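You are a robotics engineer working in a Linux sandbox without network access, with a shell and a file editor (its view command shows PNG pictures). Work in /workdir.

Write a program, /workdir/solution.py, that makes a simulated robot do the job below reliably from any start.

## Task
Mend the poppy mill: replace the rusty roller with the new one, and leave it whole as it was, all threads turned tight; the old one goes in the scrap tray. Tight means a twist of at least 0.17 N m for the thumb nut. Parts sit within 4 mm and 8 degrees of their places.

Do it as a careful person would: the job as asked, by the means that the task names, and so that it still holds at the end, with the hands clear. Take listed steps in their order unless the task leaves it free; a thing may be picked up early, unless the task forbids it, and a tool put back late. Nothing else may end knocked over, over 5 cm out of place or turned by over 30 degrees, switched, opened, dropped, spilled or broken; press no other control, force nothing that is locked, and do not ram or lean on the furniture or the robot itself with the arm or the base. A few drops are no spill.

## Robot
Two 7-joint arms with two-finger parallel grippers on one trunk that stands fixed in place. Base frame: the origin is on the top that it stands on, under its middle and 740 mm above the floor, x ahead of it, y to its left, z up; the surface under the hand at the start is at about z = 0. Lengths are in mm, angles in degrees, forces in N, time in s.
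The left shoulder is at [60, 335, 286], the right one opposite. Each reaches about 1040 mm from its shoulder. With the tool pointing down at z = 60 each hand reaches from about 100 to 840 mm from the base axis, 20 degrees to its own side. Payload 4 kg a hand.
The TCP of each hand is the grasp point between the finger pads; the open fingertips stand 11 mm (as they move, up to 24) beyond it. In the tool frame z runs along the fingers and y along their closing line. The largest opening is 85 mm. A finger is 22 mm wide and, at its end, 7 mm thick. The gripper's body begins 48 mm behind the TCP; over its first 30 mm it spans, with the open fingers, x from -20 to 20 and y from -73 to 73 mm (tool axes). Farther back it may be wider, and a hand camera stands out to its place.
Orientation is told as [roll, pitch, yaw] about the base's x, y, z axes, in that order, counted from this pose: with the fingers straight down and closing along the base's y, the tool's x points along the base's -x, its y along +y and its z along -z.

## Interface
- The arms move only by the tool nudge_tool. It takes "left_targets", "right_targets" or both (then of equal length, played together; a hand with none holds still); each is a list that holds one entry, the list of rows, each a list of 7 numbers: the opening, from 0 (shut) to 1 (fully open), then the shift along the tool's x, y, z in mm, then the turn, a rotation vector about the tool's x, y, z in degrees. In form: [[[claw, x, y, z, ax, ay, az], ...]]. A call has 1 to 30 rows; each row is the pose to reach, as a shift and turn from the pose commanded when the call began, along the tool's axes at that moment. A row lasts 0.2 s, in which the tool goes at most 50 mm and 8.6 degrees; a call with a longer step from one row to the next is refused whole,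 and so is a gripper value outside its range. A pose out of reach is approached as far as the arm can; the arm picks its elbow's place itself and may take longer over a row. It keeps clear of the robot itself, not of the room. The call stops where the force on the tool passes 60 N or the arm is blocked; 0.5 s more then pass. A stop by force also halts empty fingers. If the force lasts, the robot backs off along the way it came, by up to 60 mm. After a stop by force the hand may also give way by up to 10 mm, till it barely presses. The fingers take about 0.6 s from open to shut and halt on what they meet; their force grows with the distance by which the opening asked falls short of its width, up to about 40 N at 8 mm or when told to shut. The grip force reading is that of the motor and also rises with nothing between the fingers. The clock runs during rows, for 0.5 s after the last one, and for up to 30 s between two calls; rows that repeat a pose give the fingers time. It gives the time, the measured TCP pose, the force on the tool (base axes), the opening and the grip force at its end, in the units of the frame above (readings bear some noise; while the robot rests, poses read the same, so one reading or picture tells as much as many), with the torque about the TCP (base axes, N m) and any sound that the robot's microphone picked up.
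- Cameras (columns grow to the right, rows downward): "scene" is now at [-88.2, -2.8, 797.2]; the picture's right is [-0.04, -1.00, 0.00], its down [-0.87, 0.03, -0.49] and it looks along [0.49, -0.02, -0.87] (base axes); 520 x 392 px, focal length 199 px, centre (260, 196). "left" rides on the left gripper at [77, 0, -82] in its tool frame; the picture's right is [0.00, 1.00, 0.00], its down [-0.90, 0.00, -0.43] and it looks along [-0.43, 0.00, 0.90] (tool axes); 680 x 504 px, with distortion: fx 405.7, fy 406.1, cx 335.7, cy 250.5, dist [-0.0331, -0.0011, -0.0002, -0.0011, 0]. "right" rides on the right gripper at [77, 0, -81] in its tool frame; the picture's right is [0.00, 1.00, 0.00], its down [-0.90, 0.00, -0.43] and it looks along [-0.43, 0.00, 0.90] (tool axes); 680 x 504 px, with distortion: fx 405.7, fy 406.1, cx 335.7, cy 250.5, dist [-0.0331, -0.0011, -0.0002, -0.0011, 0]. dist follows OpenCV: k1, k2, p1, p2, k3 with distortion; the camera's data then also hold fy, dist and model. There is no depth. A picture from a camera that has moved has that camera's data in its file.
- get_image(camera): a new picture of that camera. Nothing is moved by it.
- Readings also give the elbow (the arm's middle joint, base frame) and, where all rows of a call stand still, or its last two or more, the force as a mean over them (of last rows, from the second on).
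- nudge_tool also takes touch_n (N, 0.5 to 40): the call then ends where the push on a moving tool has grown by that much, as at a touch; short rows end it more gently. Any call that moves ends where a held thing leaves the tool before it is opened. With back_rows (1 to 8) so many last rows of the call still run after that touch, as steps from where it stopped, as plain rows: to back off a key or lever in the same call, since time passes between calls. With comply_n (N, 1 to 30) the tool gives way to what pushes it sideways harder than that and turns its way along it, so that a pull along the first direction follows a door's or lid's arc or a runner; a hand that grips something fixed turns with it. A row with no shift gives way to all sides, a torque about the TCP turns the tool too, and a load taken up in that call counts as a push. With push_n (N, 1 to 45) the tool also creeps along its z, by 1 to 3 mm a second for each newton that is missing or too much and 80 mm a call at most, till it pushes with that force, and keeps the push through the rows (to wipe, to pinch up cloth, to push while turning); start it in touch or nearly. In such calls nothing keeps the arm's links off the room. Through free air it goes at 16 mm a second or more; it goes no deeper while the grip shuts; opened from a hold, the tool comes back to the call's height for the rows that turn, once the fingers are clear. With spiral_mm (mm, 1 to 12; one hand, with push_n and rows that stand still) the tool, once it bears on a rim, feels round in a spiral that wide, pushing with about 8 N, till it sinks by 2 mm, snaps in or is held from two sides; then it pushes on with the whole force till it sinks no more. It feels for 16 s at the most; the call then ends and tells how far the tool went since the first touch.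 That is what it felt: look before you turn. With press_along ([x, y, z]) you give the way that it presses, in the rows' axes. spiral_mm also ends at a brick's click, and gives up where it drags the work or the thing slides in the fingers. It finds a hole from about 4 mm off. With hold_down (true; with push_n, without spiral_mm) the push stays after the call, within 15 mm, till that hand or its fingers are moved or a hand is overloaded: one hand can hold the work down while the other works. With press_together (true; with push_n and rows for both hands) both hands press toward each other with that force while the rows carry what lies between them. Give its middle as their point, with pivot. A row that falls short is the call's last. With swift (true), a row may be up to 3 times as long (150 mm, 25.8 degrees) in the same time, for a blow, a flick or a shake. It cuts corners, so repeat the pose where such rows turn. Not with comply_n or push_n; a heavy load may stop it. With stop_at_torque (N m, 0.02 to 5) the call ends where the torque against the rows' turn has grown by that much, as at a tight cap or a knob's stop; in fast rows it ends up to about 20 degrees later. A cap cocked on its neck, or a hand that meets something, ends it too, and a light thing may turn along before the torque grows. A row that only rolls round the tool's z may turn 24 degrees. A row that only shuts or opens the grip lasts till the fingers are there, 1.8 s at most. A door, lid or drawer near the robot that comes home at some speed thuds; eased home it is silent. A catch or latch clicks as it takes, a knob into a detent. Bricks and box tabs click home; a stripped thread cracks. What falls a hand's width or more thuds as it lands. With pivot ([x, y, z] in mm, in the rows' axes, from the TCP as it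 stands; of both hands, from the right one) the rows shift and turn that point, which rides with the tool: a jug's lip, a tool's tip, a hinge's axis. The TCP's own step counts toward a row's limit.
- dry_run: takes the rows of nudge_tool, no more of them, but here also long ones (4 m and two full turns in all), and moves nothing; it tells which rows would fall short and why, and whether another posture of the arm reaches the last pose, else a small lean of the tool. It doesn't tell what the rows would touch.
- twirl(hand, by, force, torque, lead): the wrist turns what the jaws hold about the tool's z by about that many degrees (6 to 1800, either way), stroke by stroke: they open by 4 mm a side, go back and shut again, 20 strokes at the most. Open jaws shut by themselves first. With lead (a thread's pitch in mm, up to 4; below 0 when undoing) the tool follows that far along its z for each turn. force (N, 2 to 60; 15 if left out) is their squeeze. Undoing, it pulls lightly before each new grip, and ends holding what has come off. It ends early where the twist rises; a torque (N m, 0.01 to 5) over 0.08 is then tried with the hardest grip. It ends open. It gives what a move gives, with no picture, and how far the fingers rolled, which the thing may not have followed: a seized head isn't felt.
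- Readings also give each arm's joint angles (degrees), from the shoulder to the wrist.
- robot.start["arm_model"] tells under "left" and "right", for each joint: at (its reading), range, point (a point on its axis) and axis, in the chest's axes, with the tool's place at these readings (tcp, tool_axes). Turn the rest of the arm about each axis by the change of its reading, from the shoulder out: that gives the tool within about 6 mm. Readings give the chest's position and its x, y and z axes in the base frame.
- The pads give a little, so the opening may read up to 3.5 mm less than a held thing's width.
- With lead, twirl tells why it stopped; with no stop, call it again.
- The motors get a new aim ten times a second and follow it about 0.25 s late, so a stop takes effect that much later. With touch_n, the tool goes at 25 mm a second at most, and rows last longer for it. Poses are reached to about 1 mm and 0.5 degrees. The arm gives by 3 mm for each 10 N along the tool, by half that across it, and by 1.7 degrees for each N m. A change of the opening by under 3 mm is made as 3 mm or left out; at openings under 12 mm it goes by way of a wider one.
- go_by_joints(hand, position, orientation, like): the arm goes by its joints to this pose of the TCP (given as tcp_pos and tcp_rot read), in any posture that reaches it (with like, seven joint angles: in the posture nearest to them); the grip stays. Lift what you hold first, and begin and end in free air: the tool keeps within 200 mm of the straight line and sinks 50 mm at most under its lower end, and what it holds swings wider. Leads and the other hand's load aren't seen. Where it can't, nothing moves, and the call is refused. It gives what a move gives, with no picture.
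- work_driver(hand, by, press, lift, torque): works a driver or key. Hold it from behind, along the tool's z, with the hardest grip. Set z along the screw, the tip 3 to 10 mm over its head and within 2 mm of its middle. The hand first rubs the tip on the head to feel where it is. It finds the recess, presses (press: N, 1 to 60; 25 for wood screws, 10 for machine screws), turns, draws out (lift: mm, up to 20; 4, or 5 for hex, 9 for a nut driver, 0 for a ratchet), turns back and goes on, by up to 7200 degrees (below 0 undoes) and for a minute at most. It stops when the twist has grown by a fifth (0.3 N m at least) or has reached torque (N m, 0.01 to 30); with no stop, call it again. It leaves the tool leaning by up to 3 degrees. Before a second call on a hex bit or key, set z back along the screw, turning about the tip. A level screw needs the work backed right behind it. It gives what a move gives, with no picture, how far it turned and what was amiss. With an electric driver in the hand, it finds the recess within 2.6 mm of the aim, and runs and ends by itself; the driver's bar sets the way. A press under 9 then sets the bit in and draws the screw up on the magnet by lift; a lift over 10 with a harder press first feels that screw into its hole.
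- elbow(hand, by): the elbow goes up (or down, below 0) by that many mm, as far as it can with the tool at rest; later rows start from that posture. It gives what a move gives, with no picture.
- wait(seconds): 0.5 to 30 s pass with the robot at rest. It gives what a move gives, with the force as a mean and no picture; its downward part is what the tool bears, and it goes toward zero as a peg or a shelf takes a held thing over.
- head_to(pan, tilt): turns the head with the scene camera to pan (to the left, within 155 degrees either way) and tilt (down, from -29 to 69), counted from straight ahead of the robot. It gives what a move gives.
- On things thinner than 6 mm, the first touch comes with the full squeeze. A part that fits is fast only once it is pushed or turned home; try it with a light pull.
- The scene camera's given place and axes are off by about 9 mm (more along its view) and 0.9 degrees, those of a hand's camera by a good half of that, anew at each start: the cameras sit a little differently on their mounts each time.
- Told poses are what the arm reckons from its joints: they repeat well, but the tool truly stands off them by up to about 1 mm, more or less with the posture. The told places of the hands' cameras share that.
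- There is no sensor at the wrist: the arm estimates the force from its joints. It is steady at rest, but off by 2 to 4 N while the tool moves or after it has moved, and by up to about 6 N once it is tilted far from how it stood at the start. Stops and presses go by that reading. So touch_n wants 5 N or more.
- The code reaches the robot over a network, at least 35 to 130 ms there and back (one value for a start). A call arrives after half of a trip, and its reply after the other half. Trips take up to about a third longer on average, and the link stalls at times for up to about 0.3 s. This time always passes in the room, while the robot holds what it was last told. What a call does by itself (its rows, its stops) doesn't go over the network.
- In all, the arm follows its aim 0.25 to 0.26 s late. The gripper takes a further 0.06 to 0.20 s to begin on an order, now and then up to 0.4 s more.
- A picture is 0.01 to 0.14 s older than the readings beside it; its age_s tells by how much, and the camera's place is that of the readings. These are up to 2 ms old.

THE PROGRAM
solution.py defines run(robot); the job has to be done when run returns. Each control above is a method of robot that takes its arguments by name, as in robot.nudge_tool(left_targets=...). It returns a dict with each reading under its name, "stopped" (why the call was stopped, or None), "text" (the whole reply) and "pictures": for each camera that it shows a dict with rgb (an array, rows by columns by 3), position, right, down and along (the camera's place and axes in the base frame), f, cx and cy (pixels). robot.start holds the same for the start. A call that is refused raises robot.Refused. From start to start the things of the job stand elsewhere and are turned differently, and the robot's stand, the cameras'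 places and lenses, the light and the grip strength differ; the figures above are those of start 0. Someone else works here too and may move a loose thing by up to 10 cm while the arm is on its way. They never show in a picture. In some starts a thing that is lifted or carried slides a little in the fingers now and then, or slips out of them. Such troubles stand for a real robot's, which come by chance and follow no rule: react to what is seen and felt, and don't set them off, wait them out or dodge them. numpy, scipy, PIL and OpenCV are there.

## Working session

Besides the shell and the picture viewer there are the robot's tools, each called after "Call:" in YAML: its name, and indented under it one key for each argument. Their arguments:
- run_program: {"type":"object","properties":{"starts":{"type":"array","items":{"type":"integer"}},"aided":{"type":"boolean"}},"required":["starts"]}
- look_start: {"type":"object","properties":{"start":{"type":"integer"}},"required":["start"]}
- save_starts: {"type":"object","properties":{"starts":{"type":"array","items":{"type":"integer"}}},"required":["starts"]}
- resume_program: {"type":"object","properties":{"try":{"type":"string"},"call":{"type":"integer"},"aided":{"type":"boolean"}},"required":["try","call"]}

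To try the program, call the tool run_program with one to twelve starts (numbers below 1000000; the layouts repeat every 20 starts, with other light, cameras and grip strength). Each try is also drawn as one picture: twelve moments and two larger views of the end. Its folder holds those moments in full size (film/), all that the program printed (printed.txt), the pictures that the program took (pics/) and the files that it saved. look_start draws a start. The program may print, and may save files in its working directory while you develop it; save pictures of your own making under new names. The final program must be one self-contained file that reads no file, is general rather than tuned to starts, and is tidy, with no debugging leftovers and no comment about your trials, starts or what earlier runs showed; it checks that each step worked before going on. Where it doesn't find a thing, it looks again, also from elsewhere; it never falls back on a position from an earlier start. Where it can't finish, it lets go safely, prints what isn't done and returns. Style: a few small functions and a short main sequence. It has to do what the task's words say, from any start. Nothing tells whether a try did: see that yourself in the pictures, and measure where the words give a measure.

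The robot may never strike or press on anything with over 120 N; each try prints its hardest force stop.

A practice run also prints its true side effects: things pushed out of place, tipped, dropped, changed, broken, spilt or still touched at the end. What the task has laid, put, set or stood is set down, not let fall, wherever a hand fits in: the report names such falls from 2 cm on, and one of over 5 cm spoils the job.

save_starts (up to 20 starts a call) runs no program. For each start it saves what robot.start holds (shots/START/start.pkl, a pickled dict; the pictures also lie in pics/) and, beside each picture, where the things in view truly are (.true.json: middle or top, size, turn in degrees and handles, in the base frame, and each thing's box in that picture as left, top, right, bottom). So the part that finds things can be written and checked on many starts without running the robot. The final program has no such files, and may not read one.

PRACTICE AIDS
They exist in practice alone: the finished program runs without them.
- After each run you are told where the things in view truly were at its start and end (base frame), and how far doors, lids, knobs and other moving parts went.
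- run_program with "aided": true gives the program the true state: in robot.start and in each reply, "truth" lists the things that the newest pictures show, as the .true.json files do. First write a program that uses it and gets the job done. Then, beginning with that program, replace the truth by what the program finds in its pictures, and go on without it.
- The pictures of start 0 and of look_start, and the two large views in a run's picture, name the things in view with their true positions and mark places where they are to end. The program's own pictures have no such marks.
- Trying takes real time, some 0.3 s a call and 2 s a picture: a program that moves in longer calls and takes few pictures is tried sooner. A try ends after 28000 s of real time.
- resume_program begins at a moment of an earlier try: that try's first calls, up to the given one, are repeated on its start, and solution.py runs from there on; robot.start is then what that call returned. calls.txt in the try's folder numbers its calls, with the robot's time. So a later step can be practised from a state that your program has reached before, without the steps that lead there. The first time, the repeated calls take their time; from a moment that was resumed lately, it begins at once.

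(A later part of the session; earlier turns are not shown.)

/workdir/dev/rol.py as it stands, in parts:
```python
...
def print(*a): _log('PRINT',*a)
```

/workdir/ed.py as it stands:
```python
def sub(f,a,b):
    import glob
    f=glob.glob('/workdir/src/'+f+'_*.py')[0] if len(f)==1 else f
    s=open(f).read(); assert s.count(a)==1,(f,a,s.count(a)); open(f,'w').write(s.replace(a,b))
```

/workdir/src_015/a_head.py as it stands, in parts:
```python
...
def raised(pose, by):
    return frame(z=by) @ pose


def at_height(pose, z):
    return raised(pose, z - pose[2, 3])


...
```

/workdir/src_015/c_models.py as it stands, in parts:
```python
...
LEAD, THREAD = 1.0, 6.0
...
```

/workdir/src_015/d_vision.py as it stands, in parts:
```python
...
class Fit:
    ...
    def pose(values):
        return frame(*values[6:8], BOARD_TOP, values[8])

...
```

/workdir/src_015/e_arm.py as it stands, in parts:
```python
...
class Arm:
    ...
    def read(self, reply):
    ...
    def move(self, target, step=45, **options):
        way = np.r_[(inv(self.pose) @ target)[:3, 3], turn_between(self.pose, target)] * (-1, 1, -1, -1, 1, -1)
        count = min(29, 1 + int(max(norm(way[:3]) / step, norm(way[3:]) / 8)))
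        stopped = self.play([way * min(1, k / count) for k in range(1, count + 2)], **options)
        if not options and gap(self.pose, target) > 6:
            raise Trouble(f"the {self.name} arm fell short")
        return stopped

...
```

```bash
cd /workdir; cat src/d_*.py; cat build.sh; cat dev/trace.py; cat dev/rol.py
```

```text
# ---------------------------------------------------------------- seeing

BINS = 8
FLAT, LEVEL, ASLANT = (5, 5, 0, 3, 0, 0), (5, 5, 5, 3, 0, 0), (5, 5, 5, 3, 5, 5)


class Shot:
    """A picture with its edges and colours.

    mount corrects the camera's told pose; screens are the shapes, with their poses, that may block the view.
    """

    def __init__(self, picture, mount, screens=()):
        self.picture, self.screens = picture, list(screens)
        self.told = np.eye(4)
        self.told[:3] = np.transpose([picture[key] for key in ("right", "down", "along", "position")])
        self.camera = self.told @ mount
        rgb = cv2.GaussianBlur(np.float32(picture["rgb"]) / 255, (0, 0), 0.9)
        self.size = np.array(rgb.shape[1::-1])
        self.find_edges(rgb)
        red, green, blue = cv2.GaussianBlur(rgb, (0, 0), 1.2).transpose(2, 0, 1) + 0.02
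        warm, yellowness = blue < 0.75 * red, green ** 2 / (red * blue)
        masks = {"blue": blue > 1.45 * red, "grey": (blue > 0.66 * red) & (blue < 1.5 * red), "warm": warm,
                 "rust": green < 0.58 * red, "glare": green > 0.8,
                 "cream": (blue > 1.5 * np.percentile(blue / red, 20) * red) & (blue < 1.15 * red),
                 "brass": warm & (yellowness > 1.25 * np.median(np.append(yellowness[warm], 1)))}
        self.colour_distance = {name: distance_to(mask) for name, mask in masks.items()}

    @property
    def eye(self):
        return self.camera[:3, 3]

    def find_edges(self, rgb):
        lab = cv2.cvtColor(rgb ** 0.75, cv2.COLOR_RGB2Lab)
        self.gradient = [cv2.Sobel(lab, cv2.CV_32F, *axis) for axis in ((1, 0), (0, 1))]
        gx, gy = self.gradient
        angle = 0.5 * np.arctan2(2 * (gx * gy).sum(axis=2), (gx * gx - gy * gy).sum(axis=2))
        strength = np.sqrt((gx * gx + gy * gy).sum(axis=2))
        self.grain = np.median(strength) + 1
        scaled = np.minimum(100 * strength / self.grain, 20000)
        steps = np.int16(scaled * np.cos(angle)), np.int16(scaled * np.sin(angle))
        ways = [abs(wrap(angle * BINS / np.pi - way, BINS)) < 1 for way in range(BINS)]
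        levels = [cv2.Canny(*steps, low, 1.5 * low, L2gradient=True) > 0 for low in (180, 450)]
        self.edge_distance = np.array([[distance_to(edges & way) for way in ways] for edges in levels])

    def project(self, points, camera=None):
        local = apply(inv(self.camera if camera is None else camera), points)
        depth = np.maximum(local[..., 2], 1)
        x, y = np.clip(local[..., 0] / depth, -2, 2), np.clip(local[..., 1] / depth, -2, 2)
        lens, r2 = self.picture, np.minimum(x * x + y * y, 4)
        k1, k2, p1, p2, k3 = lens.get("dist", (0,) * 5)
        radial = 1 + r2 * (k1 + r2 * (k2 + r2 * k3)) + 2 * (p1 * y + p2 * x)
        return np.stack([lens["cx"] + lens["f"] * (x * radial + p2 * r2),
                         lens["cy"] + lens.get("fy", lens["f"]) * (y * radial + p1 * r2)], axis=-1)

    def inside(self, pixels):
        return ((pixels > 2) & (pixels < self.size - 3)).all(axis=-1)

    def shows(self, points):
        shown = self.inside(self.project(points))
        for shape, pose in self.screens:
            shown[shown] = ~shape.hides(pose, points[shown], self.eye, 1)
        return shown

    def has_room(self, shape, pose):
        return all(shape.distance(pose, apply(at, other.points[::3])).min() > -7.5 for other, at in self.screens)

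    def cells(self, pixels):
        cells = np.clip(pixels + 0.5, 0, self.size - 1).astype(int)
        return cells[..., 1], cells[..., 0]

    def pixels_and_normals(self, points, directions):
        pixels = self.project(points)
        along = self.project(points + directions) - pixels
        return pixels, along[..., ::-1] * (1, -1) / (norm(along, axis=-1, keepdims=True) + 1e-9)

    def edge_score(self, points, directions, slack):
        """How near, from 0 to 1, each set of model points lies to edges that run their way."""
        pixels, normals = self.pixels_and_normals(points, directions)
        way = np.rint(np.arctan2(normals[..., 1], normals[..., 0]) * BINS / np.pi).astype(int) % BINS
        rows, columns = self.cells(pixels)
        near = np.maximum(0, 1 - (np.float32(self.edge_distance[:, way, rows, columns]) / slack) ** 2).mean(axis=0)
        return np.where(self.inside(pixels), near, 0.25).mean(axis=-1)

    def colour_score(self, colour, points, slack):
        pixels = self.project(points)
        return ((self.colour_distance[colour][self.cells(pixels)] <= slack) & self.inside(pixels)).mean(axis=-1)

    def overlap(self, shape, pose):
        """How well, from 0 to 1, the silhouette of a shiny shape covers the patch of its colour."""
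        if not self.shows(pose[None, :3, 3])[0]:
            return 0
        drawn = np.zeros(self.size[::-1], np.uint8)
        for solid in shape.solids:
            cv2.fillConvexPoly(drawn, cv2.convexHull(np.int32(self.project(apply(pose, solid)) + 0.5)), 1)
        outside, patch = distance_to(drawn > 0), self.colour_distance[shape.colour]
        covered = (outside == 0) & (np.minimum(patch, self.colour_distance["glare"]) < 1.5)
        return covered.sum() / (1 + ((outside == 0) | (outside < 15) & (patch == 0)).sum())

    def nearest_edges(self, pixels, normals, reach):
        """For each pixel, the offset along its normal to the likeliest edge, and a weight for that edge."""
        offsets = np.arange(-2 * reach - 1, 2 * reach + 2) / 2
        line = np.float32(pixels[:, None] + offsets[:, None] * normals[:, None])
        gx, gy = (cv2.remap(g, line, None, cv2.INTER_LINEAR) / self.grain for g in self.gradient)
        nx, ny = normals.T[:, :, None, None]
        across, along = norm(gx * nx + gy * ny, axis=2), norm(gx * ny - gy * nx, axis=2)
        before, here, after = across[:, :-2], across[:, 1:-1], across[:, 2:]
        peak = (here >= before) & (here > after) & (here > 1.3 * along[:, 1:-1])
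        weight = peak * np.clip((here - 1.2) / 2, 0, 1)
        offset = offsets[1:-1] + (after - before) / (4 * np.maximum(2 * here - before - after, 1e-6)) * peak
        best = np.arange(len(line)), (weight * here ** 0.3 * np.exp(-2 * (offset / reach) ** 2)).argmax(axis=1)
        return offset[best], weight[best]


def distance_to(mask):
    return np.float16(np.minimum(cv2.distanceTransform(np.uint8(~mask), cv2.DIST_L2, 3), 100))


class Match:
    """The edges of one shot that lie nearest to the outline of a shape."""

    def __init__(self, shot, shape, pose, reach):
        self.shot, self.shape = shot, shape
        self.points, directions = shape.outline(pose, shot.eye)
        pixels, self.normals = shot.pixels_and_normals(apply(pose, self.points), directions @ pose[:3, :3].T)
        offsets, weights = shot.nearest_edges(pixels, self.normals, reach)
        self.edges = pixels + offsets[:, None] * self.normals
        seen = shot.shows(apply(pose, self.points))
        self.weights = weights * seen * (seen.sum() >= max(25, 0.15 * len(seen)))
        self.expected = max(seen.sum(), 0.4 * len(seen))

    def offsets(self, pose, camera=None):
        return ((self.shot.project(apply(pose, self.points), camera) - self.edges) * self.normals).sum(axis=1)

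    def misfit(self, pose, camera=None):
        offsets = self.offsets(pose, camera)
        return self.weights * offsets / (1 + offsets ** 2) ** 0.3

    def found(self, pose):
        """How many points of the outline lie on an edge. They count less where a part's colour is wrong."""
        colour, spots = self.shape.patch(pose, self.shot.eye)
        spots = spots[self.shot.shows(spots)]
        score = self.shot.colour_score(colour, spots, 2) if len(spots) and self.shape.grip else 1
        return self.weights[abs(self.offsets(pose)) < 1.5].sum() * min(1, 0.4 + 1.5 * score)


class Fit:
    """A shape's pose drawn onto the edges of some shots, and the share of its outline that found one.

    freedom tells how far x, y, z, yaw, pitch and roll may be expected to differ from the guess.
    """

    def __init__(self, shots, shape, guess, freedom):
        def misfit(change):
            pose = shape.moved(guess, frame(*change * freedom))
            return np.hstack([change, *(match.misfit(pose) for match in self.matches)])

        self.pose, change = guess, np.zeros(6)
        for reach in (5, 4, 3, 2):
            self.matches = [Match(shot, shape, self.pose, reach) for shot in shots]
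            change = least_squares(misfit, change, xtol=1e-3, max_nfev=4).x
            self.pose = shape.moved(guess, frame(*change * freedom))
        found = sum(match.found(self.pose) for match in self.matches) * shots[0].has_room(shape, self.pose)
        self.support = found / sum(match.expected for match in self.matches)


def grid(reach, step):
    """Shifts that fill a box of these half sizes."""
    axes = [np.arange(-(r // step), r // step + 1) * step for r in reach]
    return np.stack(np.meshgrid(*axes), axis=-1).reshape(-1, len(reach))


def best_shifts(shots, shape, pose, shifts, step, keep):
    """The few shifts of the pose that match the shots best, as pairs of score and pose."""
    middle, outlines = apply(pose, shape.middle), []
    for shot in shots:
        points, directions = shape.outline(pose, shot.eye)
        points, directions = apply(pose, points), directions @ pose[:3, :3].T
        seen = shot.shows(points) if abs(shifts).max() < 25 else np.full(len(points), True)
        if seen.sum() >= 15:
            slack = 1.5 + step * shot.picture["f"] / norm(shot.eye - middle)
            outlines.append((shot, points[seen], directions[seen], slack))
    if outlines and shape.colour and len(shifts) > 1000:
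        shot, *_, slack = outlines[0]
        colour, spots = shape.patch(pose, shot.eye)
        shifts = shifts[shot.colour_score(colour, spots + shifts[:, None], slack / 2) > 0.4]
        shifts = shifts[shot.shows(middle + shifts)]
    if not outlines or not len(shifts):
        return []
    for count, left in ((20, 400), (60, 60), (240, keep)):
        if len(shifts) > left or left == keep:
            scores = np.zeros(len(shifts))
            for shot, points, directions, slack in outlines:
                some = np.linspace(0, len(points) - 1, min(count, len(points))).astype(int)
                scores += shot.edge_score(points[some] + shifts[:, None], directions[some], slack) / len(outlines)
            order = np.argsort(-scores)[:left]
            shifts, scores = shifts[order], scores[order]
    return [(score, frame(*shift) @ pose) for score, shift in zip(scores, shifts)]


def search(shots, shape, guess, reach, turn, freedom=FLAT):
    """The best fit within reach (x, y, z) of the guess and within a turn to either side."""
    def ranked(pose, shifts, step, turn, keep):
        angles = grid([turn], np.degrees(1.4 * step / shape.radius))[:, 0]
        found = [hit for angle in angles
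                 for hit in best_shifts(shots, shape, shape.moved(pose, frame(yaw=angle)), shifts, step, keep)]
        return [pose for _, pose in sorted(found, key=lambda hit: -hit[0])]

    step = float(np.clip(max(reach) / 6, 1.5, np.clip(shape.radius / 13, 2, 15)))
    seeds = []
    for pose in ranked(guess, grid(reach, step), step, turn, 20):
        if len(seeds) < (6 if max(reach) > 30 else 2) and all(gap(pose, seed) > 3 * step for seed in seeds):
            seeds += [pose] if shots[0].has_room(shape, pose) else []
    fits = [Fit(shots, shape, guess, freedom)]
    for pose in seeds:
        fine = step
        while fine > 1.5:
            fine /= 2
            near = grid(np.minimum(reach, 3 * fine), fine)
            pose = (ranked(pose, near, fine, min(turn, np.degrees(3 * fine / shape.radius)), 1) or [pose])[0]
        fits.append(Fit(shots, shape, pose, freedom))
    return first_best(fits, 0.03)


def first_best(fits, margin=0.0):
    return next(fit for fit in fits if all(other.support <= fit.support + margin for other in fits))


def lying(shots, shape, floor, reach, freedom=FLAT):
    """The best fit among all the ways in which the shape can lie on a floor, near the origin of that."""
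    fits = []
    for rest, turn in shape.rests:
        guess = at_height(floor @ rest @ frame(*-shape.middle), floor[2, 3] + shape.depth(rest))
        fits.append(fit := search(shots, shape, guess, reach, turn, freedom))
        if shape.colour == "brass":
            fit.support = np.sqrt(fit.support * np.mean([shot.overlap(shape, fit.pose) for shot in shots]))
    if freedom is ASLANT and shape.colour != "brass":
        fits = [rocked(shots, shape, fit) for fit in sorted(fits, key=lambda fit: -fit.support)[:3]]
    return first_best(fits)


def rocked(shots, shape, best):
    """Better a fit by tilting it this way and that, as the thing may be leaning on something."""
    for _ in range(5):
        guesses = [shape.moved(best.pose, frame(pitch=pitch, roll=roll))
                   for pitch, roll in ((0, 0), (12, 0), (-12, 0), (0, 12), (0, -12))]
        fit = first_best([search(shots, shape, guess, (8, 8, 8), 4, ASLANT) for guess in guesses])
        if fit.support < best.support + 0.02:
            break
        best = fit
    return best


def refits(shots, shape, pose, height):
    """Two fits near a rough pose: one flat on a floor at that height, and one that is free to lean."""
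    floor = frame(*apply(pose, shape.middle)[:2], height, yaw_of(pose))
    if shape.colour == "brass":
        return lying(shots, shape, floor, (14, 14, 0)), lying(shots, shape, floor, (14, 14, 16), ASLANT)
    return (search(shots, shape, raised(floor, shape.depth(floor)), (14, 14, 0), 10),
            rocked(shots, shape, search(shots, shape, pose, (14, 14, 16), 10, ASLANT)))


def solve_mount(fits):
    """The camera's error on its mount, and the pose on the board, that suit these fits of one thing."""
    def pose(values):
        return frame(*values[6:8], BOARD_TOP, values[8])

    def misfit(values):
        mount = frame(*values[:6])
        return np.hstack([values[:6] / (3, 3, 5, 0.4, 0.4, 0.4),
                          *(m.misfit(pose(values), m.shot.told @ mount) for fit in fits for m in fit.matches)])

    values = least_squares(misfit, np.r_[np.zeros(6), fits[0].pose[:2, 3], yaw_of(fits[0].pose)]).x
    return frame(*values[:6]), pose(values)


#!/bin/bash
cd /workdir; cat src/[a-f]_*.py > solution.py
for f in "$@"; do cat dev/$f.py >> solution.py; done
python3 -c "import ast;ast.parse(open('solution.py').read())"; wc -l solution.py


# ================= dev trace =================
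import time as _time, pickle as _pickle, traceback as _tb
_LOG=open('log.txt','w'); _T0=_time.time(); _N=[0,0]; _LIMIT=3600; _real_print=print; _B=[None]
def _log(*a): _real_print(*a,file=_LOG,flush=True)
def print(*a): _log('PRINT',*a); _real_print(*a)
def _f(v,n=1): return ' '.join(('%.*f'%(n,x)) for x in np.ravel(v))
import warnings as _w; _w.simplefilter('ignore')
def _six(T): return np.r_[T[:3,3],Rotation.from_matrix(T[:3,:3]).as_euler('xyz',degrees=True)[::-1]]
class _Robot:
    def __init__(s,r): s.r=r; s.start=r.start; s.Refused=r.Refused; s.truth=None
    def __getattr__(s,name):
        def call(**kw):
            if _time.time()-_T0>_LIMIT: raise SystemExit('real time budget')
            _N[0]+=1
            try: r=getattr(s.r,name)(**kw)
            except s.Refused as e: _log('#%d REFUSED'%_N[0],name,e,_f(kw.get('position',0),0),_f(kw.get('orientation',0),0)); raise
            if name=='get_image': s.truth=r.get('truth'); return r
            h=kw.get('hand') or ('left' if 'left_targets' in kw else 'right'); rows=kw.get(h+'_targets')
            what=name[:5] if not rows else 'n%d[%s]%s'%(len(rows[0]),_f(rows[0][-1]),''.join(k[0] for k in kw if 'targets' not in k))
            extra=[l[:110] for l in r['text'].split('\n') if not l.startswith(('left_','right_','chest','head','time_s','truth')) and 'joints allow' not in l]
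            _log('#%d t%.0f'%(_N[0],r['time_s']),h[0],what,'>',_f(r[h+'_tcp_pos']),'|',_f(r[h+'_tcp_rot']),'o',r[h+'_opening'],'F',_f(r[h+'_wrist_force'],0),'J',_f(r[h+'_joint angles'],0),*extra)
            return r
        return call
_look=Arm.look
def _look2(self,hidden=()):
    shot=_look(self,hidden); _N[1]+=1
    _pickle.dump(dict(shot.picture,rgb=cv2.imencode('.jpg',shot.picture['rgb'][...,::-1],[1,97,7,0x111111])[1],mount=self.mount,hand=self.pose,opening=self.opening,truth=self.robot.truth,name=self.name,
        things=[(t.name,t.pose,t in hidden,t.lost,t.carrier and t.carrier.name) for t in self.things]),open('s%03d.pkl'%_N[1],'wb'))
    return shot
Arm.look=_look2
_TN={'mill':('poppy mill stand',51.7),'bridge':('bearing bridge',12),'thumb nut':('thumb nut',-3),'hopper':('poppy hopper',43.7),'new roller':('roller',0),'rusty roller':('rusty roller',0),'tray':('scrap tray',11)}
_LAST=[None]; _first=first_best; _search=search; _lying=lying
def search(*a):
    f=_search(*a); _LAST.append('%02.0f'%min(99,100*f.support)); return f
def lying(*a):
    k=len(_LAST); f=_lying(*a); _LAST[k:]=['%d:%02.0f/%d'%(len(a[0]),100*f.support,round(tilt_of(f.pose)))]; return f
_rocked=rocked
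def rocked(*a):
    k=len(_LAST); f=_rocked(*a); _LAST[k:]=['r%02.0f/%d'%(100*f.support,round(tilt_of(f.pose)))]; return f
def _seen(fn):
    def g(bench,arm,thing,*a):
        before=thing.pose; del _LAST[1:]; t0=_time.process_time()
        try: return fn(bench,arm,thing,*a)
        finally:
            n,dz=_TN[thing.name]; c=apply(thing.pose,(0,0,dz)); T=[t for t in arm.robot.truth or [] if t['name']==n and 'centre' in t]
            e=min(((c-t['centre'])@arm.pose[:3,:3] for t in T),key=norm,default=None)
            _log('  ',fn.__name__.upper(),thing.name,'s%d'%_N[1],*_LAST[1:],'at',_f(_six(thing.pose)),'moved',_f(_six(inv(before)@thing.pose)[:4]),'' if e is None else 'ERR '+_f(e),*(['tilt%d/%d'%(tilt_of(thing.pose),min(T,key=lambda t:norm(c-t['centre'])).get('tilt',0))] if T and fn.__name__=='find' else []),'cpu%.1f'%(_time.process_time()-t0))
    return g
check=_seen(check); find=_seen(find)
def _stage(fn):
    def g(bench,arm,*a):
        _log('==',fn.__name__,*[x.name for x in a if hasattr(x,'name')],'rt%d'%(_time.time()-_T0))
        _pickle.dump(dict(call=_N[0],things=[(t.place,t.seat,t.turns,t.lost,t.carrier and t.carrier.name) for t in bench.things],arms=[(x.mount,x.asked) for x in bench.arms]),open('state%04d.pkl'%_N[0],'wb'))
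        r=fn(bench,arm,*a)
        if fn.__name__=='calibrate': _log('   MOUNT',_f(_six(arm.mount),2),'mill',_f(_six(bench.mill.pose)))
        return r
    g.__name__=fn.__name__; return g
calibrate,pick,park,scrap,install,screw_down=map(_stage,(calibrate,pick,park,scrap,install,screw_down))
_run=run
def run(robot):
    try: _run(_Robot(robot))
    except SystemExit: print('real time budget')
    except BaseException: print(_tb.format_exc()[-900:])
    _log('END rt%d cpu%d'%(_time.time()-_T0,_time.process_time()))


# ================= dev: bridge and roller drop tests =================
_rng=np.random.default_rng(int(_time.time()*1000)%100000); _LIMIT=2900; _done=set()
def _dropping(fn):
    def g(bench,arm,part):
        key=(fn.__name__,part.name)
        if key in (('park','bridge'),('scrap','rusty roller'),('install','new roller'),('install','bridge')) and key not in _done:
            _done.add(key); a=part.pose
            b=free_spot(bench,arm,part) if key[0]=='park' else best_place(bench,arm,part,bench.tray.pose@frame(z=21,yaw=90)) if key[0]=='scrap' else best_place(bench,arm,part,bench.mill.pose@part.seat)
            top=arm.clear_height()+62; k=_rng.choice([float(key[0]=='install'),_rng.uniform(0,1),_rng.uniform(0,1)**2 if key[0]!='install' else 1-_rng.uniform(0,1)**2]); A,B=a@inv(part.place),b@inv(part.place)
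            if k in (0,1): H=B if k else A; H=frame(*_rng.normal(0,1.5,2))@at_height(H,_rng.uniform(H[2,3]+20,top))
            else: H=frame(*((1-k)*A+k*B)[:2,3],top-_rng.uniform(0,20),yaw_of(A)+k*wrap(yaw_of(B)-yaw_of(A)))
            arm.travel(H@frame(pitch=_rng.normal(0,2),roll=_rng.normal(0,1))); _log('K',k)
            part.note(part.pose,None); part.lost=True; arm.open_to(part.shape.opening); arm.robot.wait(seconds=1); _log('DROPPED',part.name,'rt%d'%(_time.time()-_T0)); raise Trouble('dev drop')
        return fn(bench,arm,part)
    g.__name__=fn.__name__; return g
park,scrap,install=map(_dropping,(park,scrap,install)); _to_do=to_do
def to_do(bench): return [] if bench.bridge.done is install else _to_do(bench)
def print(*a): _log('PRINT',*a)
```

```bash
cd /workdir; cat t_pull.py; ls; ls runs 2>/dev/null | head; cat lv.py; cat ev.py
```

```text
import re,glob,sys
for f in sorted(glob.glob('runs/%s_*/log.txt'%sys.argv[1])):
    L=open(f).read().split('\n'); out=[]
    z=lambda l: float(l.split('>')[1].split()[2])
    for i,l in enumerate(L):
        if l.startswith('== pick thumb'): out.append('|')
        if '-230.0]' in l and ' -3.0 ' in L[i+1]: out.append('%.1f'%(z(L[i+1])-z(L[i-1])-.64))
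    print(f[14:17],*out)
build.sh
cal.txt
dev
ed.py
ev.py
lg.sh
lv.py
mk.sh
mont.py
mounts.pkl
pics
pk.py
runs
shots
solution.py
src
src_011
src_012
src_013
src_015
start0
sv.py
svlib.py
t_bias.py
t_brass.py
t_cal.py
t_col.py
t_dim.py
t_fall.py
t_fp.py
t_hop.py
t_hop2.py
t_hop2.sh
t_loc.py
t_mill.py
t_nut.py
t_nut2.py
t_park.py
t_prof.py
t_pull.py
t_scene.py
t_show.py
t_sup.py
t_touch.py
tab.py
tv.py
vis.py
002_start1
003_start0
004_start0
005_start0
006_start0
007_start1
007_start14
007_start18
007_start2
008_start0
# compact log: python3 lv.py 011/215 'regex' before after [nth]
import sys,re
L=open('/workdir/runs/%s/log.txt'%sys.argv[1].replace('/','_start')).read().split('\n')
hits=[i for i,l in enumerate(L) if re.search(sys.argv[2],l)]; b,a=int(sys.argv[3]),int(sys.argv[4])
def c(l):
    m=re.match(r'(#\d+) t(\d+) (\w) (.*?) > (.*?) \| (.*?) o (\S+) F (.*?) J ((?:-?\d+ ?){7})(.*)',l)
    if not m: return re.sub(r' cpu.*','',l).replace('-0.0','0').replace('.0 ',' ').replace('thumb ','')[:170]
    n,t,h,w,p,r,o,F,J,x=m.groups()
    k=re.match(r'n\d+\[(.*)\](\w*)',w)
    if k: v=[float(q) for q in k[1].split()]; w='c%.1f z%.0f%s%s'%(v[0],v[3],' r%.0f'%v[6] if abs(v[6])>3 else '',k[2])
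    r=[float(q) for q in r.split()]; r='%.0f'%r[2] if max(abs(r[0]),abs(r[1]))<1.5 else '%.0f,%.0f,%.0f'%tuple(r)
    x=re.sub(r'stopped in row \d+ \(\w+ hand\): ','',x); x=re.sub('the force on the tool changed.*','TOUCH',x).replace('the twist at the wrist rose to the torque asked for','TORQUE').replace('fingers rolled','rolled')
    return f'{n} {h} {w} > {p} y{r} o{o} F {F.replace("-0","0")} '+('J '+J if 'go_by' in w or '-J' in sys.argv else '')+x[:130]
for k in ([int(sys.argv[5])] if len(sys.argv)>5 and sys.argv[5][0]!='-' else range(len(hits)) if '-a' in sys.argv else [0]):
    i=hits[k]; print('\n'.join(map(c,L[max(0,i-b):i+a+1])))
# event summary: python3 ev.py 012 [starts]
import sys,re,glob
for f in sorted(glob.glob(f'/workdir/runs/{sys.argv[1]}_start*/log.txt')):
    n=f.split('start')[1].split('/')[0]
    if sys.argv[2:] and n not in sys.argv[2:]: continue
    o=[]
    for l in open(f):
        l=l.strip()
        m=re.match(r'FIND (.*?) s(\d+) (.*) at (\S+) (\S+) (\S+) .*?(?:ERR (\S+) (\S+) (\S+))? ?(tilt\S+)? cpu',l)
        if m and int(m[2])>14: o.append('F%s s%s(%.0f,%.0f,%.0f)e%s %s'%('' if 'nut' in m[1] else ' '+m[1],m[2],*map(float,m.group(4,5,6)),'%.0f'%sum(float(x)**2 for x in m.group(7,8,9))**.5 if m[7] else '?',(m[10] or '')[4:]))
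        elif l.startswith('DROPPED'): o.append('DROP')
        elif l.startswith('TWIST'): o.append(l.replace(', ',' ').replace('0.','.'))
        elif l.startswith('K '): o.append(l[:5])
        elif 'dev drop' in l: pass
        elif l.startswith('PRINT'):
            k=[k for k in ('not where','not come up','met something','slipped','no way','fell short','not sit','not go into','in the way','mended','Traceback') if k in l]
            o.append('!'+('' if 'nut' in l[:22] else l.split(':')[0].split()[-1]+' ')+k[0] if k else l[:90])
        elif l.startswith('== install'): o.append('inst')
        elif l.startswith('END'): o.append(l)
    print(n,'; '.join(o))
```

```bash
cd /workdir; python3 lv.py 015/426 'did not come up' 22 2 1 | cut -c1-190
```

```text
#92 r go_by > 219.6 -22.4 228.7 y-130 o38.2 F 1 1 0 J 55 11 -8 110 2 59 -15
#94 r go_by > 296.6 -180.0 229.8 y-130 o38.2 F 1 -1 0 J 22 2 -10 120 0 58 18
   FIND nut s25 1:59/48 1:98/0 99 3:93/0 3:95/0 94 at 261.8 -97.7 117.5 -114 0 0 moved 5.5 0.6 -8.9 -1.2 ERR 1.3 -0.4 -1.5 tilt0/0
== pick nut rt346
#96 r go_by > 261.4 -97.5 209.7 y-114 o38.2 F 1 -1 0 J 36 8 -14 118 3 54 14
#97 r c0.4 z27 > 262.3 -98.1 182.6 y-114 o38.2 F 1 -1 0 
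   CHECK mill s26 80 at 274.3 -58.6 14 -107.8 0 0 moved 5.2 -0.1 0 -0.1 ERR 0.8 -0.4 -0.3
   CHECK nut s27 87 at 261.9 -97.9 117.5 -119.9 0 0 moved -5.1 -0.2 0 -5.8 ERR 1.2 -0.6 -1.5
#100 r c0.4 z20 r6 > 261.8 -97.2 162.7 y-120 o38.2 F 1 0 0 
#101 r c0.4 z0 > 262.6 -98.2 162.6 y-120 o38.2 F 0 0 -1 
#102 r c0.4 z0 > 261.4 -97.5 162.6 y-120 o38.2 F 0 0 -1 
#103 r c0.4 z30t > 261.8 -98.4 132.3 y-120 o38.2 F 0 1 -1 
   CHECK nut s28 84 at 261.5 -98.1 117.5 -120.5 0 0 moved 0.5 -0.2 0 -0.6 ERR 1.7 -0.7 -1.5
#105 r c0.4 z0 r125 > 262.6 -98.3 132.3 y115 o38.2 F 1 0 -1 
#106 r c0.4 z-5 > 261.3 -98.3 137.5 y115 o38.2 F 2 -1 -1 
#107 r c0.0 z-1 r-230 > 261.6 -96.9 139.9 y-15 o24.8 F 2 0 2 
#108 r c0.0 z-4 > 261.6 -96.9 139.9 y-15 o24.8 F 4 3 -8 
#109 r c0.4 z0 r230 > 261.5 -97.1 141.5 y114 o38.5 F 0 -1 -1 
#110 r c0.4 z4 > 261.1 -99.4 137.1 y115 o38.5 F 0 0 0 
#111 r c0.0 z-1 r-230 > 261.0 -96.8 139.9 y-15 o24.8 F -1 3 2 
#112 r c0.0 z-4 > 261.0 -96.8 139.9 y-15 o24.8 F 0 5 -8 
#113 r c0.0 z-28t > 261.6 -98.2 168.1 y-15 o0.0 F 1 1 0 the held thing left the tool; the commanded pose is now the measured one
PRINT On the way to park the nut: it did not come up with the hand
#114 r c0.4 z0 > 261.6 -97.9 168.2 y-15 o38.2 F 1 0 1 
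#115 r c0.4 z-112 > 261.3 -98.5 279.9 y-15 o38.2 F 1 0 0 
```

```bash
cd /workdir; cat > t_pull.py <<'E'
import re,glob,sys
for f in sorted(glob.glob('runs/%s_*/log.txt'%sys.argv[1]))[:int(sys.argv[2])]:
    L=open(f).read().split('\n'); out=[]
    z=lambda l: float(l.split('>')[1].split()[2]); F=lambda l: l.split(' F ')[1].split()[2]
    for i,l in enumerate(L):
        if l.startswith('== pick thumb'): out.append('\n   |')
        if '-230.0]' in l and '[0.0' in l and '>' in L[i+1]: out.append('%.1f/%.1f/%s'%(z(l)-z(L[i-1]),z(L[i+1])-z(l),F(L[i+1])))
    print(f[14:17],*out[:34])
E
python3 t_pull.py 015 12; grep -n '#10[5-9] \|#11[0-2] ' runs/015_start426/log.txt | cut -c1-220
```

```text
424 
   | 0.5/0.0/-13 0.9/0.0/-10 0.7/0.0/-13 1.0/0.0/-13 1.1/0.0/-11 1.1/0.0/-10 1.0/0.0/-10 0.9/0.0/-11 0.8/0.0/-10 1.5/3.4/-3 
   | 0.9/0.0/-10 0.7/0.1/-10 1.8/0.0/-11 1.0/0.1/-11 0.8/0.1/-11 1.0/0.0/-7 0.7/0.0/-11 0.5/0.0/-9 1.2/0.0/-10 2.2/3.5/-1
426 
   | 2.5/0.0/-6 2.9/0.0/-8 
   | 2.4/0.0/-8 2.8/0.0/-8 
   | 2.1/0.0/-11 2.8/0.1/-6 
   | 2.4/0.0/-8 2.4/0.1/-7 2.3/0.1/-9 2.2/2.9/-1 
   | 3.3/0.0/-6 
   | 3.0/0.0/-6 
   | 2.8/0.0/-5 
   | 3.0/0.0/-6 
   | 3.6/0.0/-5 
   | 2.5/0.1/-6 3.6/0.0/-4 
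   | 2.8/0.0/-4 
   | 3.6/0.1/-4 
   | 2.7/2.2/-1
428 
   | 0.8/0.0/-7 1.3/0.0/-9 1.0/0.0/-7 1.0/0.0/-10 0.7/0.0/-9 0.9/0.0/-10 1.0/0.0/-10 0.9/0.0/-6 0.7/0.0/-10 2.1/3.2/0 
   | 1.2/0.0/-7 0.7/0.0/-8 1.0/0.0/-7 0.9/0.0/-10 0.9/0.0/-10 1.1/0.0/-5 0.9/0.1/-11 0.8/0.1/-7 0.7/0.0/-8 1.0/4.5/-1
430 
   | 1.2/0.0/-8 1.1/0.0/-6 1.0/0.0/-8 0.8/0.0/-8 0.9/0.1/-8 0.9/0.0/-5 1.1/0.0/-5 0.1/0.0/-5 0.6/0.0/-6 1.0/3.6/-1 
   | 0.5/0.0/-10 0.6/0.0/-8 1.1/0.0/-10 0.4/0.0/-6 0.9/0.0/-8 0.6/0.0/-7 0.7/0.0/-7 0.6/0.1/-7 0.9/0.0/-6 2.1/3.3/3
432 
   | 1.0/0.0/-10 0.6/0.0/-12 0.7/0.0/-10 1.2/0.0/-10 0.9/0.0/-10 1.2/0.0/-9 0.8/0.0/-10 0.2/0.0/-9 0.7/0.0/-8 0.4/3.7/-4 
   | 0.4/0.0/-10 1.1/0.0/-10 0.6/0.1/-9 0.6/0.2/-9 0.7/0.1/-9 1.0/0.1/-9 1.0/0.3/-10 0.9/0.0/-9 0.5/0.2/-10 1.2/3.2/-1
433 
   | 0.8/0.0/-8 0.5/0.0/-9 1.0/0.0/-11 0.8/0.0/-8 0.9/0.0/-9 0.6/0.0/-9 0.7/0.0/-12 0.9/0.0/-12 0.5/0.0/-8 0.4/3.4/-4 
   | 0.7/0.0/-9 0.9/0.0/-7 0.5/0.0/-7 1.1/0.0/-7 0.9/0.0/-8 0.7/0.0/-8 1.1/0.1/-7 0.5/0.0/-7 0.5/0.1/-8 0.5/4.1/-2
434 
   | 0.7/0.0/-7 1.2/0.0/-8 1.0/0.0/-10 1.0/0.0/-9 1.2/0.0/-6 1.5/0.0/-8 1.2/0.0/-10 1.1/0.0/-9 1.2/0.1/-8 2.5/3.5/-0 
   | 1.1/0.0/-7 1.3/0.0/-11 1.0/0.2/-8 1.2/0.0/-8 1.0/0.0/-8 0.8/0.0/-8 1.2/0.0/-7 1.3/0.1/-8 0.7/0.0/-7 -0.4/4.1/-2
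435 
   | 0.6/0.0/-11 0.7/0.0/-9 0.7/0.0/-10 0.7/0.0/-8 0.9/0.0/-11 0.6/0.0/-10 0.4/0.0/-11 0.3/0.0/-9 0.5/0.0/-10 2.0/3.5/0 
   | 0.6/0.1/-7 0.7/0.0/-10 1.1/0.0/-9 0.8/0.0/-6 0.8/0.1/-7 0.6/0.0/-9 0.8/0.0/-13 0.6/0.0/-9 0.5/0.2/-9 1.2/2.8/-2 
   |
436 
   | 0.7/0.1/-13 0.4/0.0/-12 1.0/0.0/-12 0.8/0.0/-9 0.7/0.0/-10 0.6/0.1/-12 0.8/0.0/-12 0.6/0.0/-13 0.5/0.0/-11 0.9/4.2/-1 
   | 0.5/0.0/-12 1.2/0.0/-5 0.6/0.0/-10 1.0/0.3/-10 0.6/0.0/-6 0.7/0.0/-10 0.7/0.0/-9 0.5/0.2/-10 0.6/0.3/-7 1.1/3.1/-1
437 
   | 0.7/0.1/-8 0.9/0.0/-10 0.8/0.0/-10 0.6/0.0/-12 0.7/0.0/-8 0.9/0.0/-8 0.6/0.0/-11 0.4/0.0/-11 0.7/0.0/-11 1.2/3.1/-1 
   | 0.5/0.2/-10 0.6/0.2/-10 1.0/0.3/-10 0.6/0.4/-10 0.6/0.2/-10 0.4/0.1/-9 0.5/0.0/-11 0.5/0.1/-9 0.6/0.0/-7 0.9/3.0/-0
439 
   | 0.8/0.0/-9 0.9/0.0/-6 0.8/0.0/-9 0.8/0.1/-10 1.7/0.0/-3 0.8/0.0/-6 0.6/0.0/-11 0.7/0.0/-7 0.9/0.0/-10 1.3/3.4/-0 
   | 0.6/0.0/-7 0.8/0.0/-6 0.4/0.0/-5 0.9/0.0/-7 0.5/0.1/-6 0.5/0.2/-6 0.8/0.0/-6 0.4/0.0/-9 0.6/0.0/-6 1.0/3.3/0
449 
   | 1.0/0.0/-8 2.0/0.0/-9 1.2/0.0/-9 0.5/0.0/-9 1.0/0.1/-9 1.4/0.0/-10 0.9/0.0/-9 0.9/0.0/-11 0.5/0.0/-10 1.8/3.9/0 
   | 0.4/0.2/-11 1.1/0.0/-9 1.3/0.0/-9 0.8/0.0/-8 1.2/0.0/-8 1.3/0.1/-8 1.4/0.0/-9 1.1/0.1/-10 0.4/0.0/-10 1.0/3.7/-1
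100:#105 t217 r n7[0.4 0.0 0.0 0.0 0.0 0.0 125.0] > 262.6 -98.3 132.3 | 0.0 0.3 114.7 o 38.2 F 1 -0 -1 J 100 28 70 128 -36 48 -72
101:#106 t218 r n2[0.4 -0.6 0.9 -4.7 0.0 -0.3 0.0] > 261.3 -98.3 137.5 | -0.3 -0.2 114.7 o 38.2 F 2 -1 -1 J 101 27 71 128 -35 48 -73
102:#107 t222 r n11[0.0 0.0 0.0 -0.6 0.0 0.0 -230.0] > 261.6 -96.9 139.9 | 0.5 -0.1 -15.2 o 24.8 F 2 0 2 J -5 43 -83 124 51 61 59
103:#108 t223 r n2[0.0 -0.0 0.0 -4.0 -0.0 0.0 -0.0] > 261.6 -96.9 139.9 | 0.4 0.0 -15.3 o 24.8 F 4 3 -8 J -5 43 -83 124 51 61 59
104:#109 t227 r n11[0.4 0.0 0.0 0.0 0.0 0.0 230.1] > 261.5 -97.1 141.5 | -0.1 0.0 114.5 o 38.5 F 0 -1 -1 J 107 36 84 127 -44 57 -62
105:#110 t228 r n2[0.4 1.0 0.4 4.5 -0.1 0.0 0.0] > 261.1 -99.4 137.1 | 0.1 0.0 114.8 o 38.5 F -0 -0 -0 J 106 36 83 128 -44 56 -61
106:#111 t232 r n11[0.0 0.0 0.0 -0.6 0.0 0.0 -230.0] > 261.0 -96.8 139.9 | 0.5 0.2 -15.0 o 24.8 F -1 3 2 J -5 44 -84 124 52 62 58
107:#112 t233 r n2[0.0 0.0 0.0 -4.0 -0.0 0.0 -0.0] > 261.0 -96.8 139.9 | 0.5 0.3 -15.1 o 24.8 F 0 5 -8 J -5 44 -84 124 52 62 58
```

```bash
cd /workdir; python3 - <<'E'
from ed import sub
sub('f','''        arm.move(raised(arm.pose, 4))
        rise = arm.pose[2, 3] - start
        if rise > 2.6:
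            nut.place = at_height(nut.place, nut.seat[2, 3] + THREAD + rise)
            return
''','''        turned = arm.pose[2, 3]
        arm.move(raised(arm.pose, 4))
        if arm.pose[2, 3] > turned + 1.4:
            nut.place = at_height(nut.place, nut.seat[2, 3] + THREAD + arm.pose[2, 3] - start)
            return
''')
E
python3 lv.py 015/439 'DROPPED' 0 60 0 -J | cut -c1-200
```

```text
DROPPED bridge rt896
PRINT On the way to park the bridge: dev drop
#204 r c0.8 z-73 > 405.4 1.8 280.8 y-1,2,-37 o71.6 F 2 -2 2 J 52 25 15 79 -8 78 106
#205 r go_by > 426.3 22.4 280.1 y-136 o71.6 F 1 0 2 J 58 29 24 74 -11 79 10
#207 r go_by > 302.6 -16.2 204.5 y-139 o72.0 F 0 -2 1 J 51 18 -1 105 1 57 -12
#208 r c0.8 z28 > 303.1 -16.6 175.9 y-139 o71.6 F 1 -1 1 J 51 21 -2 107 0 52 -11
#210 r c0.8 z-28 > 303.0 -16.5 204.9 y-139 o71.6 F 1 0 1 J 51 18 -2 104 0 57 -11
#211 r go_by > 461.1 -90.6 203.5 y-139 o71.6 F 0 -1 1 J 34 27 4 92 -2 62 12
#212 r c0.8 z26 > 460.3 -91.1 177.2 y-139 o71.6 F 2 1 1 J 34 28 4 94 -2 58 13
   FIND bridge s33 1:85/18 42 38 84 r84/19 22 at 386.9 -42.3 9.6 0.1 -0.3 18.6 moved 16.1 -42.6 -165.3 36.8 ERR -3.1 -3.8 -13.1 tilt18/161
== pick bridge rt930
#214 r c0.8 z-27 > 459.9 -90.9 204.5 y-139 o72.0 F 1 0 1 J 34 26 4 92 -2 62 12
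#215 r go_by > 387.1 -52.7 203.9 y-180 o72.0 F 2 -2 2 J 41 22 1 99 -0 59 -40
#216 r c0.8 z-0 > 386.7 -52.3 204.4 y-19,0,180 o72.0 F 1 -3 3 J 24 17 -5 110 -21 45 -16
#217 r c0.8 z107 > 386.2 -51.4 96.9 y-20,1,-179 o73.3 F -3 -3 15 J 20 29 -11 119 -28 25 -4
   CHECK bridge s34 89 at 386.8 -41.9 9.6 0 -0.3 18.6 moved -0.1 0.3 -0.1 -0.1 ERR 0.4 -0.5 -14.1
#219 r c0.8 z24 > 387.1 -38.3 89.8 y-21,2,-179 o81.3 F -8 16 47 J 19 31 -14 120 -30 20 -2
PRINT On the way to park the bridge: the right arm fell short
== pick bridge rt946
#220 r c0.8 z-7 > 386.7 -56.2 93.3 y-20,0,-180 o78.8 F -11 9 49 J 18 30 -12 119 -29 24 -2
   CHECK bridge s35 88 at 386.7 -42.2 9.6 -0.1 -0.3 18.6 moved -0.1 -0.3 0.1 -0.1 ERR 0.4 -0.2 -14.0
#222 r c0.8 z22 > 386.8 -57.6 91.0 y-21,1,-180 o77.3 F 1 -4 0 J 15 30 -15 121 -30 22 1 stops so far: 1, the hardest at 71 N the force on the tool passed its limit at 71 N (the readings are from after 
PRINT On the way to park the bridge: stopped in row 2 (right hand): the force on the tool passed its limit at 71 N (the readings are from after the stop); the commanded p
== pick bridge rt954
#223 r c0.8 z-195 > 387.0 -53.2 300.0 y-20,1,-180 o72.0 F 0 -2 2 J 22 10 -7 101 -19 60 -20 stops so far: 1, the hardest at 71 N
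#224 r c0.8 z-2 > 387.2 -57.1 299.9 y-180 o72.0 F 1 -1 2 J 35 17 -7 88 2 76 -41 stops so far: 1, the hardest at 71 N
#225 r go_by > 319.9 -570.5 299.7 y140 o72.0 F 3 0 2 J -40 7 3 100 -0 73 4 stops so far: 1, the hardest at 71 N
#226 l go_by > 449.8 233.2 203.5 y165 o85.3 F 1 1 0 J 13 19 -1 104 0 57 0 stops so far: 1, the hardest at 71 N
#227 l go_by > 386.4 -52.8 204.3 y-180 o85.3 F 2 -1 0 J 58 32 14 84 -8 66 -43 stops so far: 1, the hardest at 71 N
#228 l c1.0 z0 > 386.3 -52.4 203.8 y-18,1,-180 o85.3 F 1 0 0 J 65 42 17 67 1 86 -50 stops so far: 1, the hardest at 71 N
#229 l c1.0 z106 > 386.7 -52.4 91.7 y-19,0,180 o85.3 F 1 -2 2 J 64 50 16 75 -0 71 -52 stops so far: 1, the hardest at 71 N
#230 l c0.8 z0 > 387.4 -51.1 96.8 y-19,0,-180 o73.9 F 0 2 10 J 64 50 16 74 -0 73 -52 stops so far: 1, the hardest at 71 N
   CHECK bridge s36 87 at 386.7 -42.4 9.6 0 -0.3 18.6 moved 0 -0.2 0.1 0.1 ERR 0.5 -0.2 -13.9
#232 l c0.8 z23 > 387.8 -53.1 92.5 y-21,1,-179 o79.6 F -5 6 47 J 65 51 17 72 0 74 -54 stops so far: 1, the hardest at 71 N
PRINT On the way to park the bridge: the left arm fell short
== pick bridge rt981
#233 l c0.8 z-194 > 390.7 -42.6 273.6 y-18,-0,180 o72.5 F 0 0 1 J 63 39 18 61 1 95 -48 stops so far: 1, the hardest at 71 N
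PRINT On the way to park the bridge: the left arm fell short
== pick bridge rt984
#234 l c0.8 z170 > 387.6 -52.3 96.7 y-19,1,-180 o73.9 F -2 1 12 J 64 50 16 74 -0 73 -52 stops so far: 1, the hardest at 71 N
   CHECK bridge s37 87 at 386.7 -42.5 9.6 -0.1 -0.3 18.6 moved 0 -0.1 0 -0.1 ERR 0.5 -0.1 -13.9
#236 l c0.8 z24 > 387.7 -54.2 92.2 y-21,2,-180 o79.2 F -6 4 46 J 66 51 17 73 1 74 -54 stops so far: 1, the hardest at 71 N
PRINT On the way to park the bridge: the left arm fell short
== pick bridge rt992
#237 l c0.8 z-194 > 392.4 -41.5 273.8 y-18,0,180 o72.5 F 0 -1 -1 J 62 39 16 61 2 95 -48 stops so far: 1, the hardest at 71 N
PRINT On the way to park the bridge: the left arm fell short
== pick bridge rt994
#238 l c0.8 z170 > 387.0 -52.3 97.0 y-19,1,180 o73.5 F 0 1 11 J 65 50 16 74 -0 72 -52 stops so far: 1, the hardest at 71 N
   CHECK bridge s38 87 at 386.7 -42.4 9.6 -0.1 -0.3 18.6 moved 0 0.1 0 0 ERR 0.5 -0.2 -13.9
#240 l c0.8 z24 > 387.5 -54.6 92.6 y-21,2,-180 o79.6 F -6 4 48 J 66 51 17 73 0 74 -54 stops so far: 1, the hardest at 71 N
PRINT On the way to park the bridge: the left arm fell short
== pick bridge rt1001
#241 l c0.8 z-194 > 392.6 -43.0 273.0 y-18,-0,180 o72.5 F 1 -1 0 J 62 39 16 60 2 96 -48 stops so far: 1, the hardest at 71 N
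PRINT On the way to park the bridge: the left arm fell short
== pick bridge rt1005
#242 l c0.8 z170 > 386.6 -52.0 97.0 y-19,0,-180 o73.9 F 0 0 12 J 65 50 17 74 -1 72 -52 stops so far: 1, the hardest at 71 N
   CHECK bridge s39 88 at 386.8 -42.4 9.6 -0.1 -0.3 18.6 moved 0 0 0 0 ERR 0.4 -0.2 -13.9
#244 l c0.8 z24 > 387.2 -54.0 91.9 y-21,2,-180 o79.6 F -7 6 49 J 66 51 17 73 0 74 -54 stops so far: 1, the hardest at 71 N
PRINT On the way to park the bridge: the left arm fell short
== pick bridge rt1012
#245 l c0.8 z-194 > 392.2 -42.5 274.7 y-18,0,180 o72.5 F 1 0 -1 J 62 39 17 60 2 96 -48 stops so far: 1, the hardest at 71 N
```

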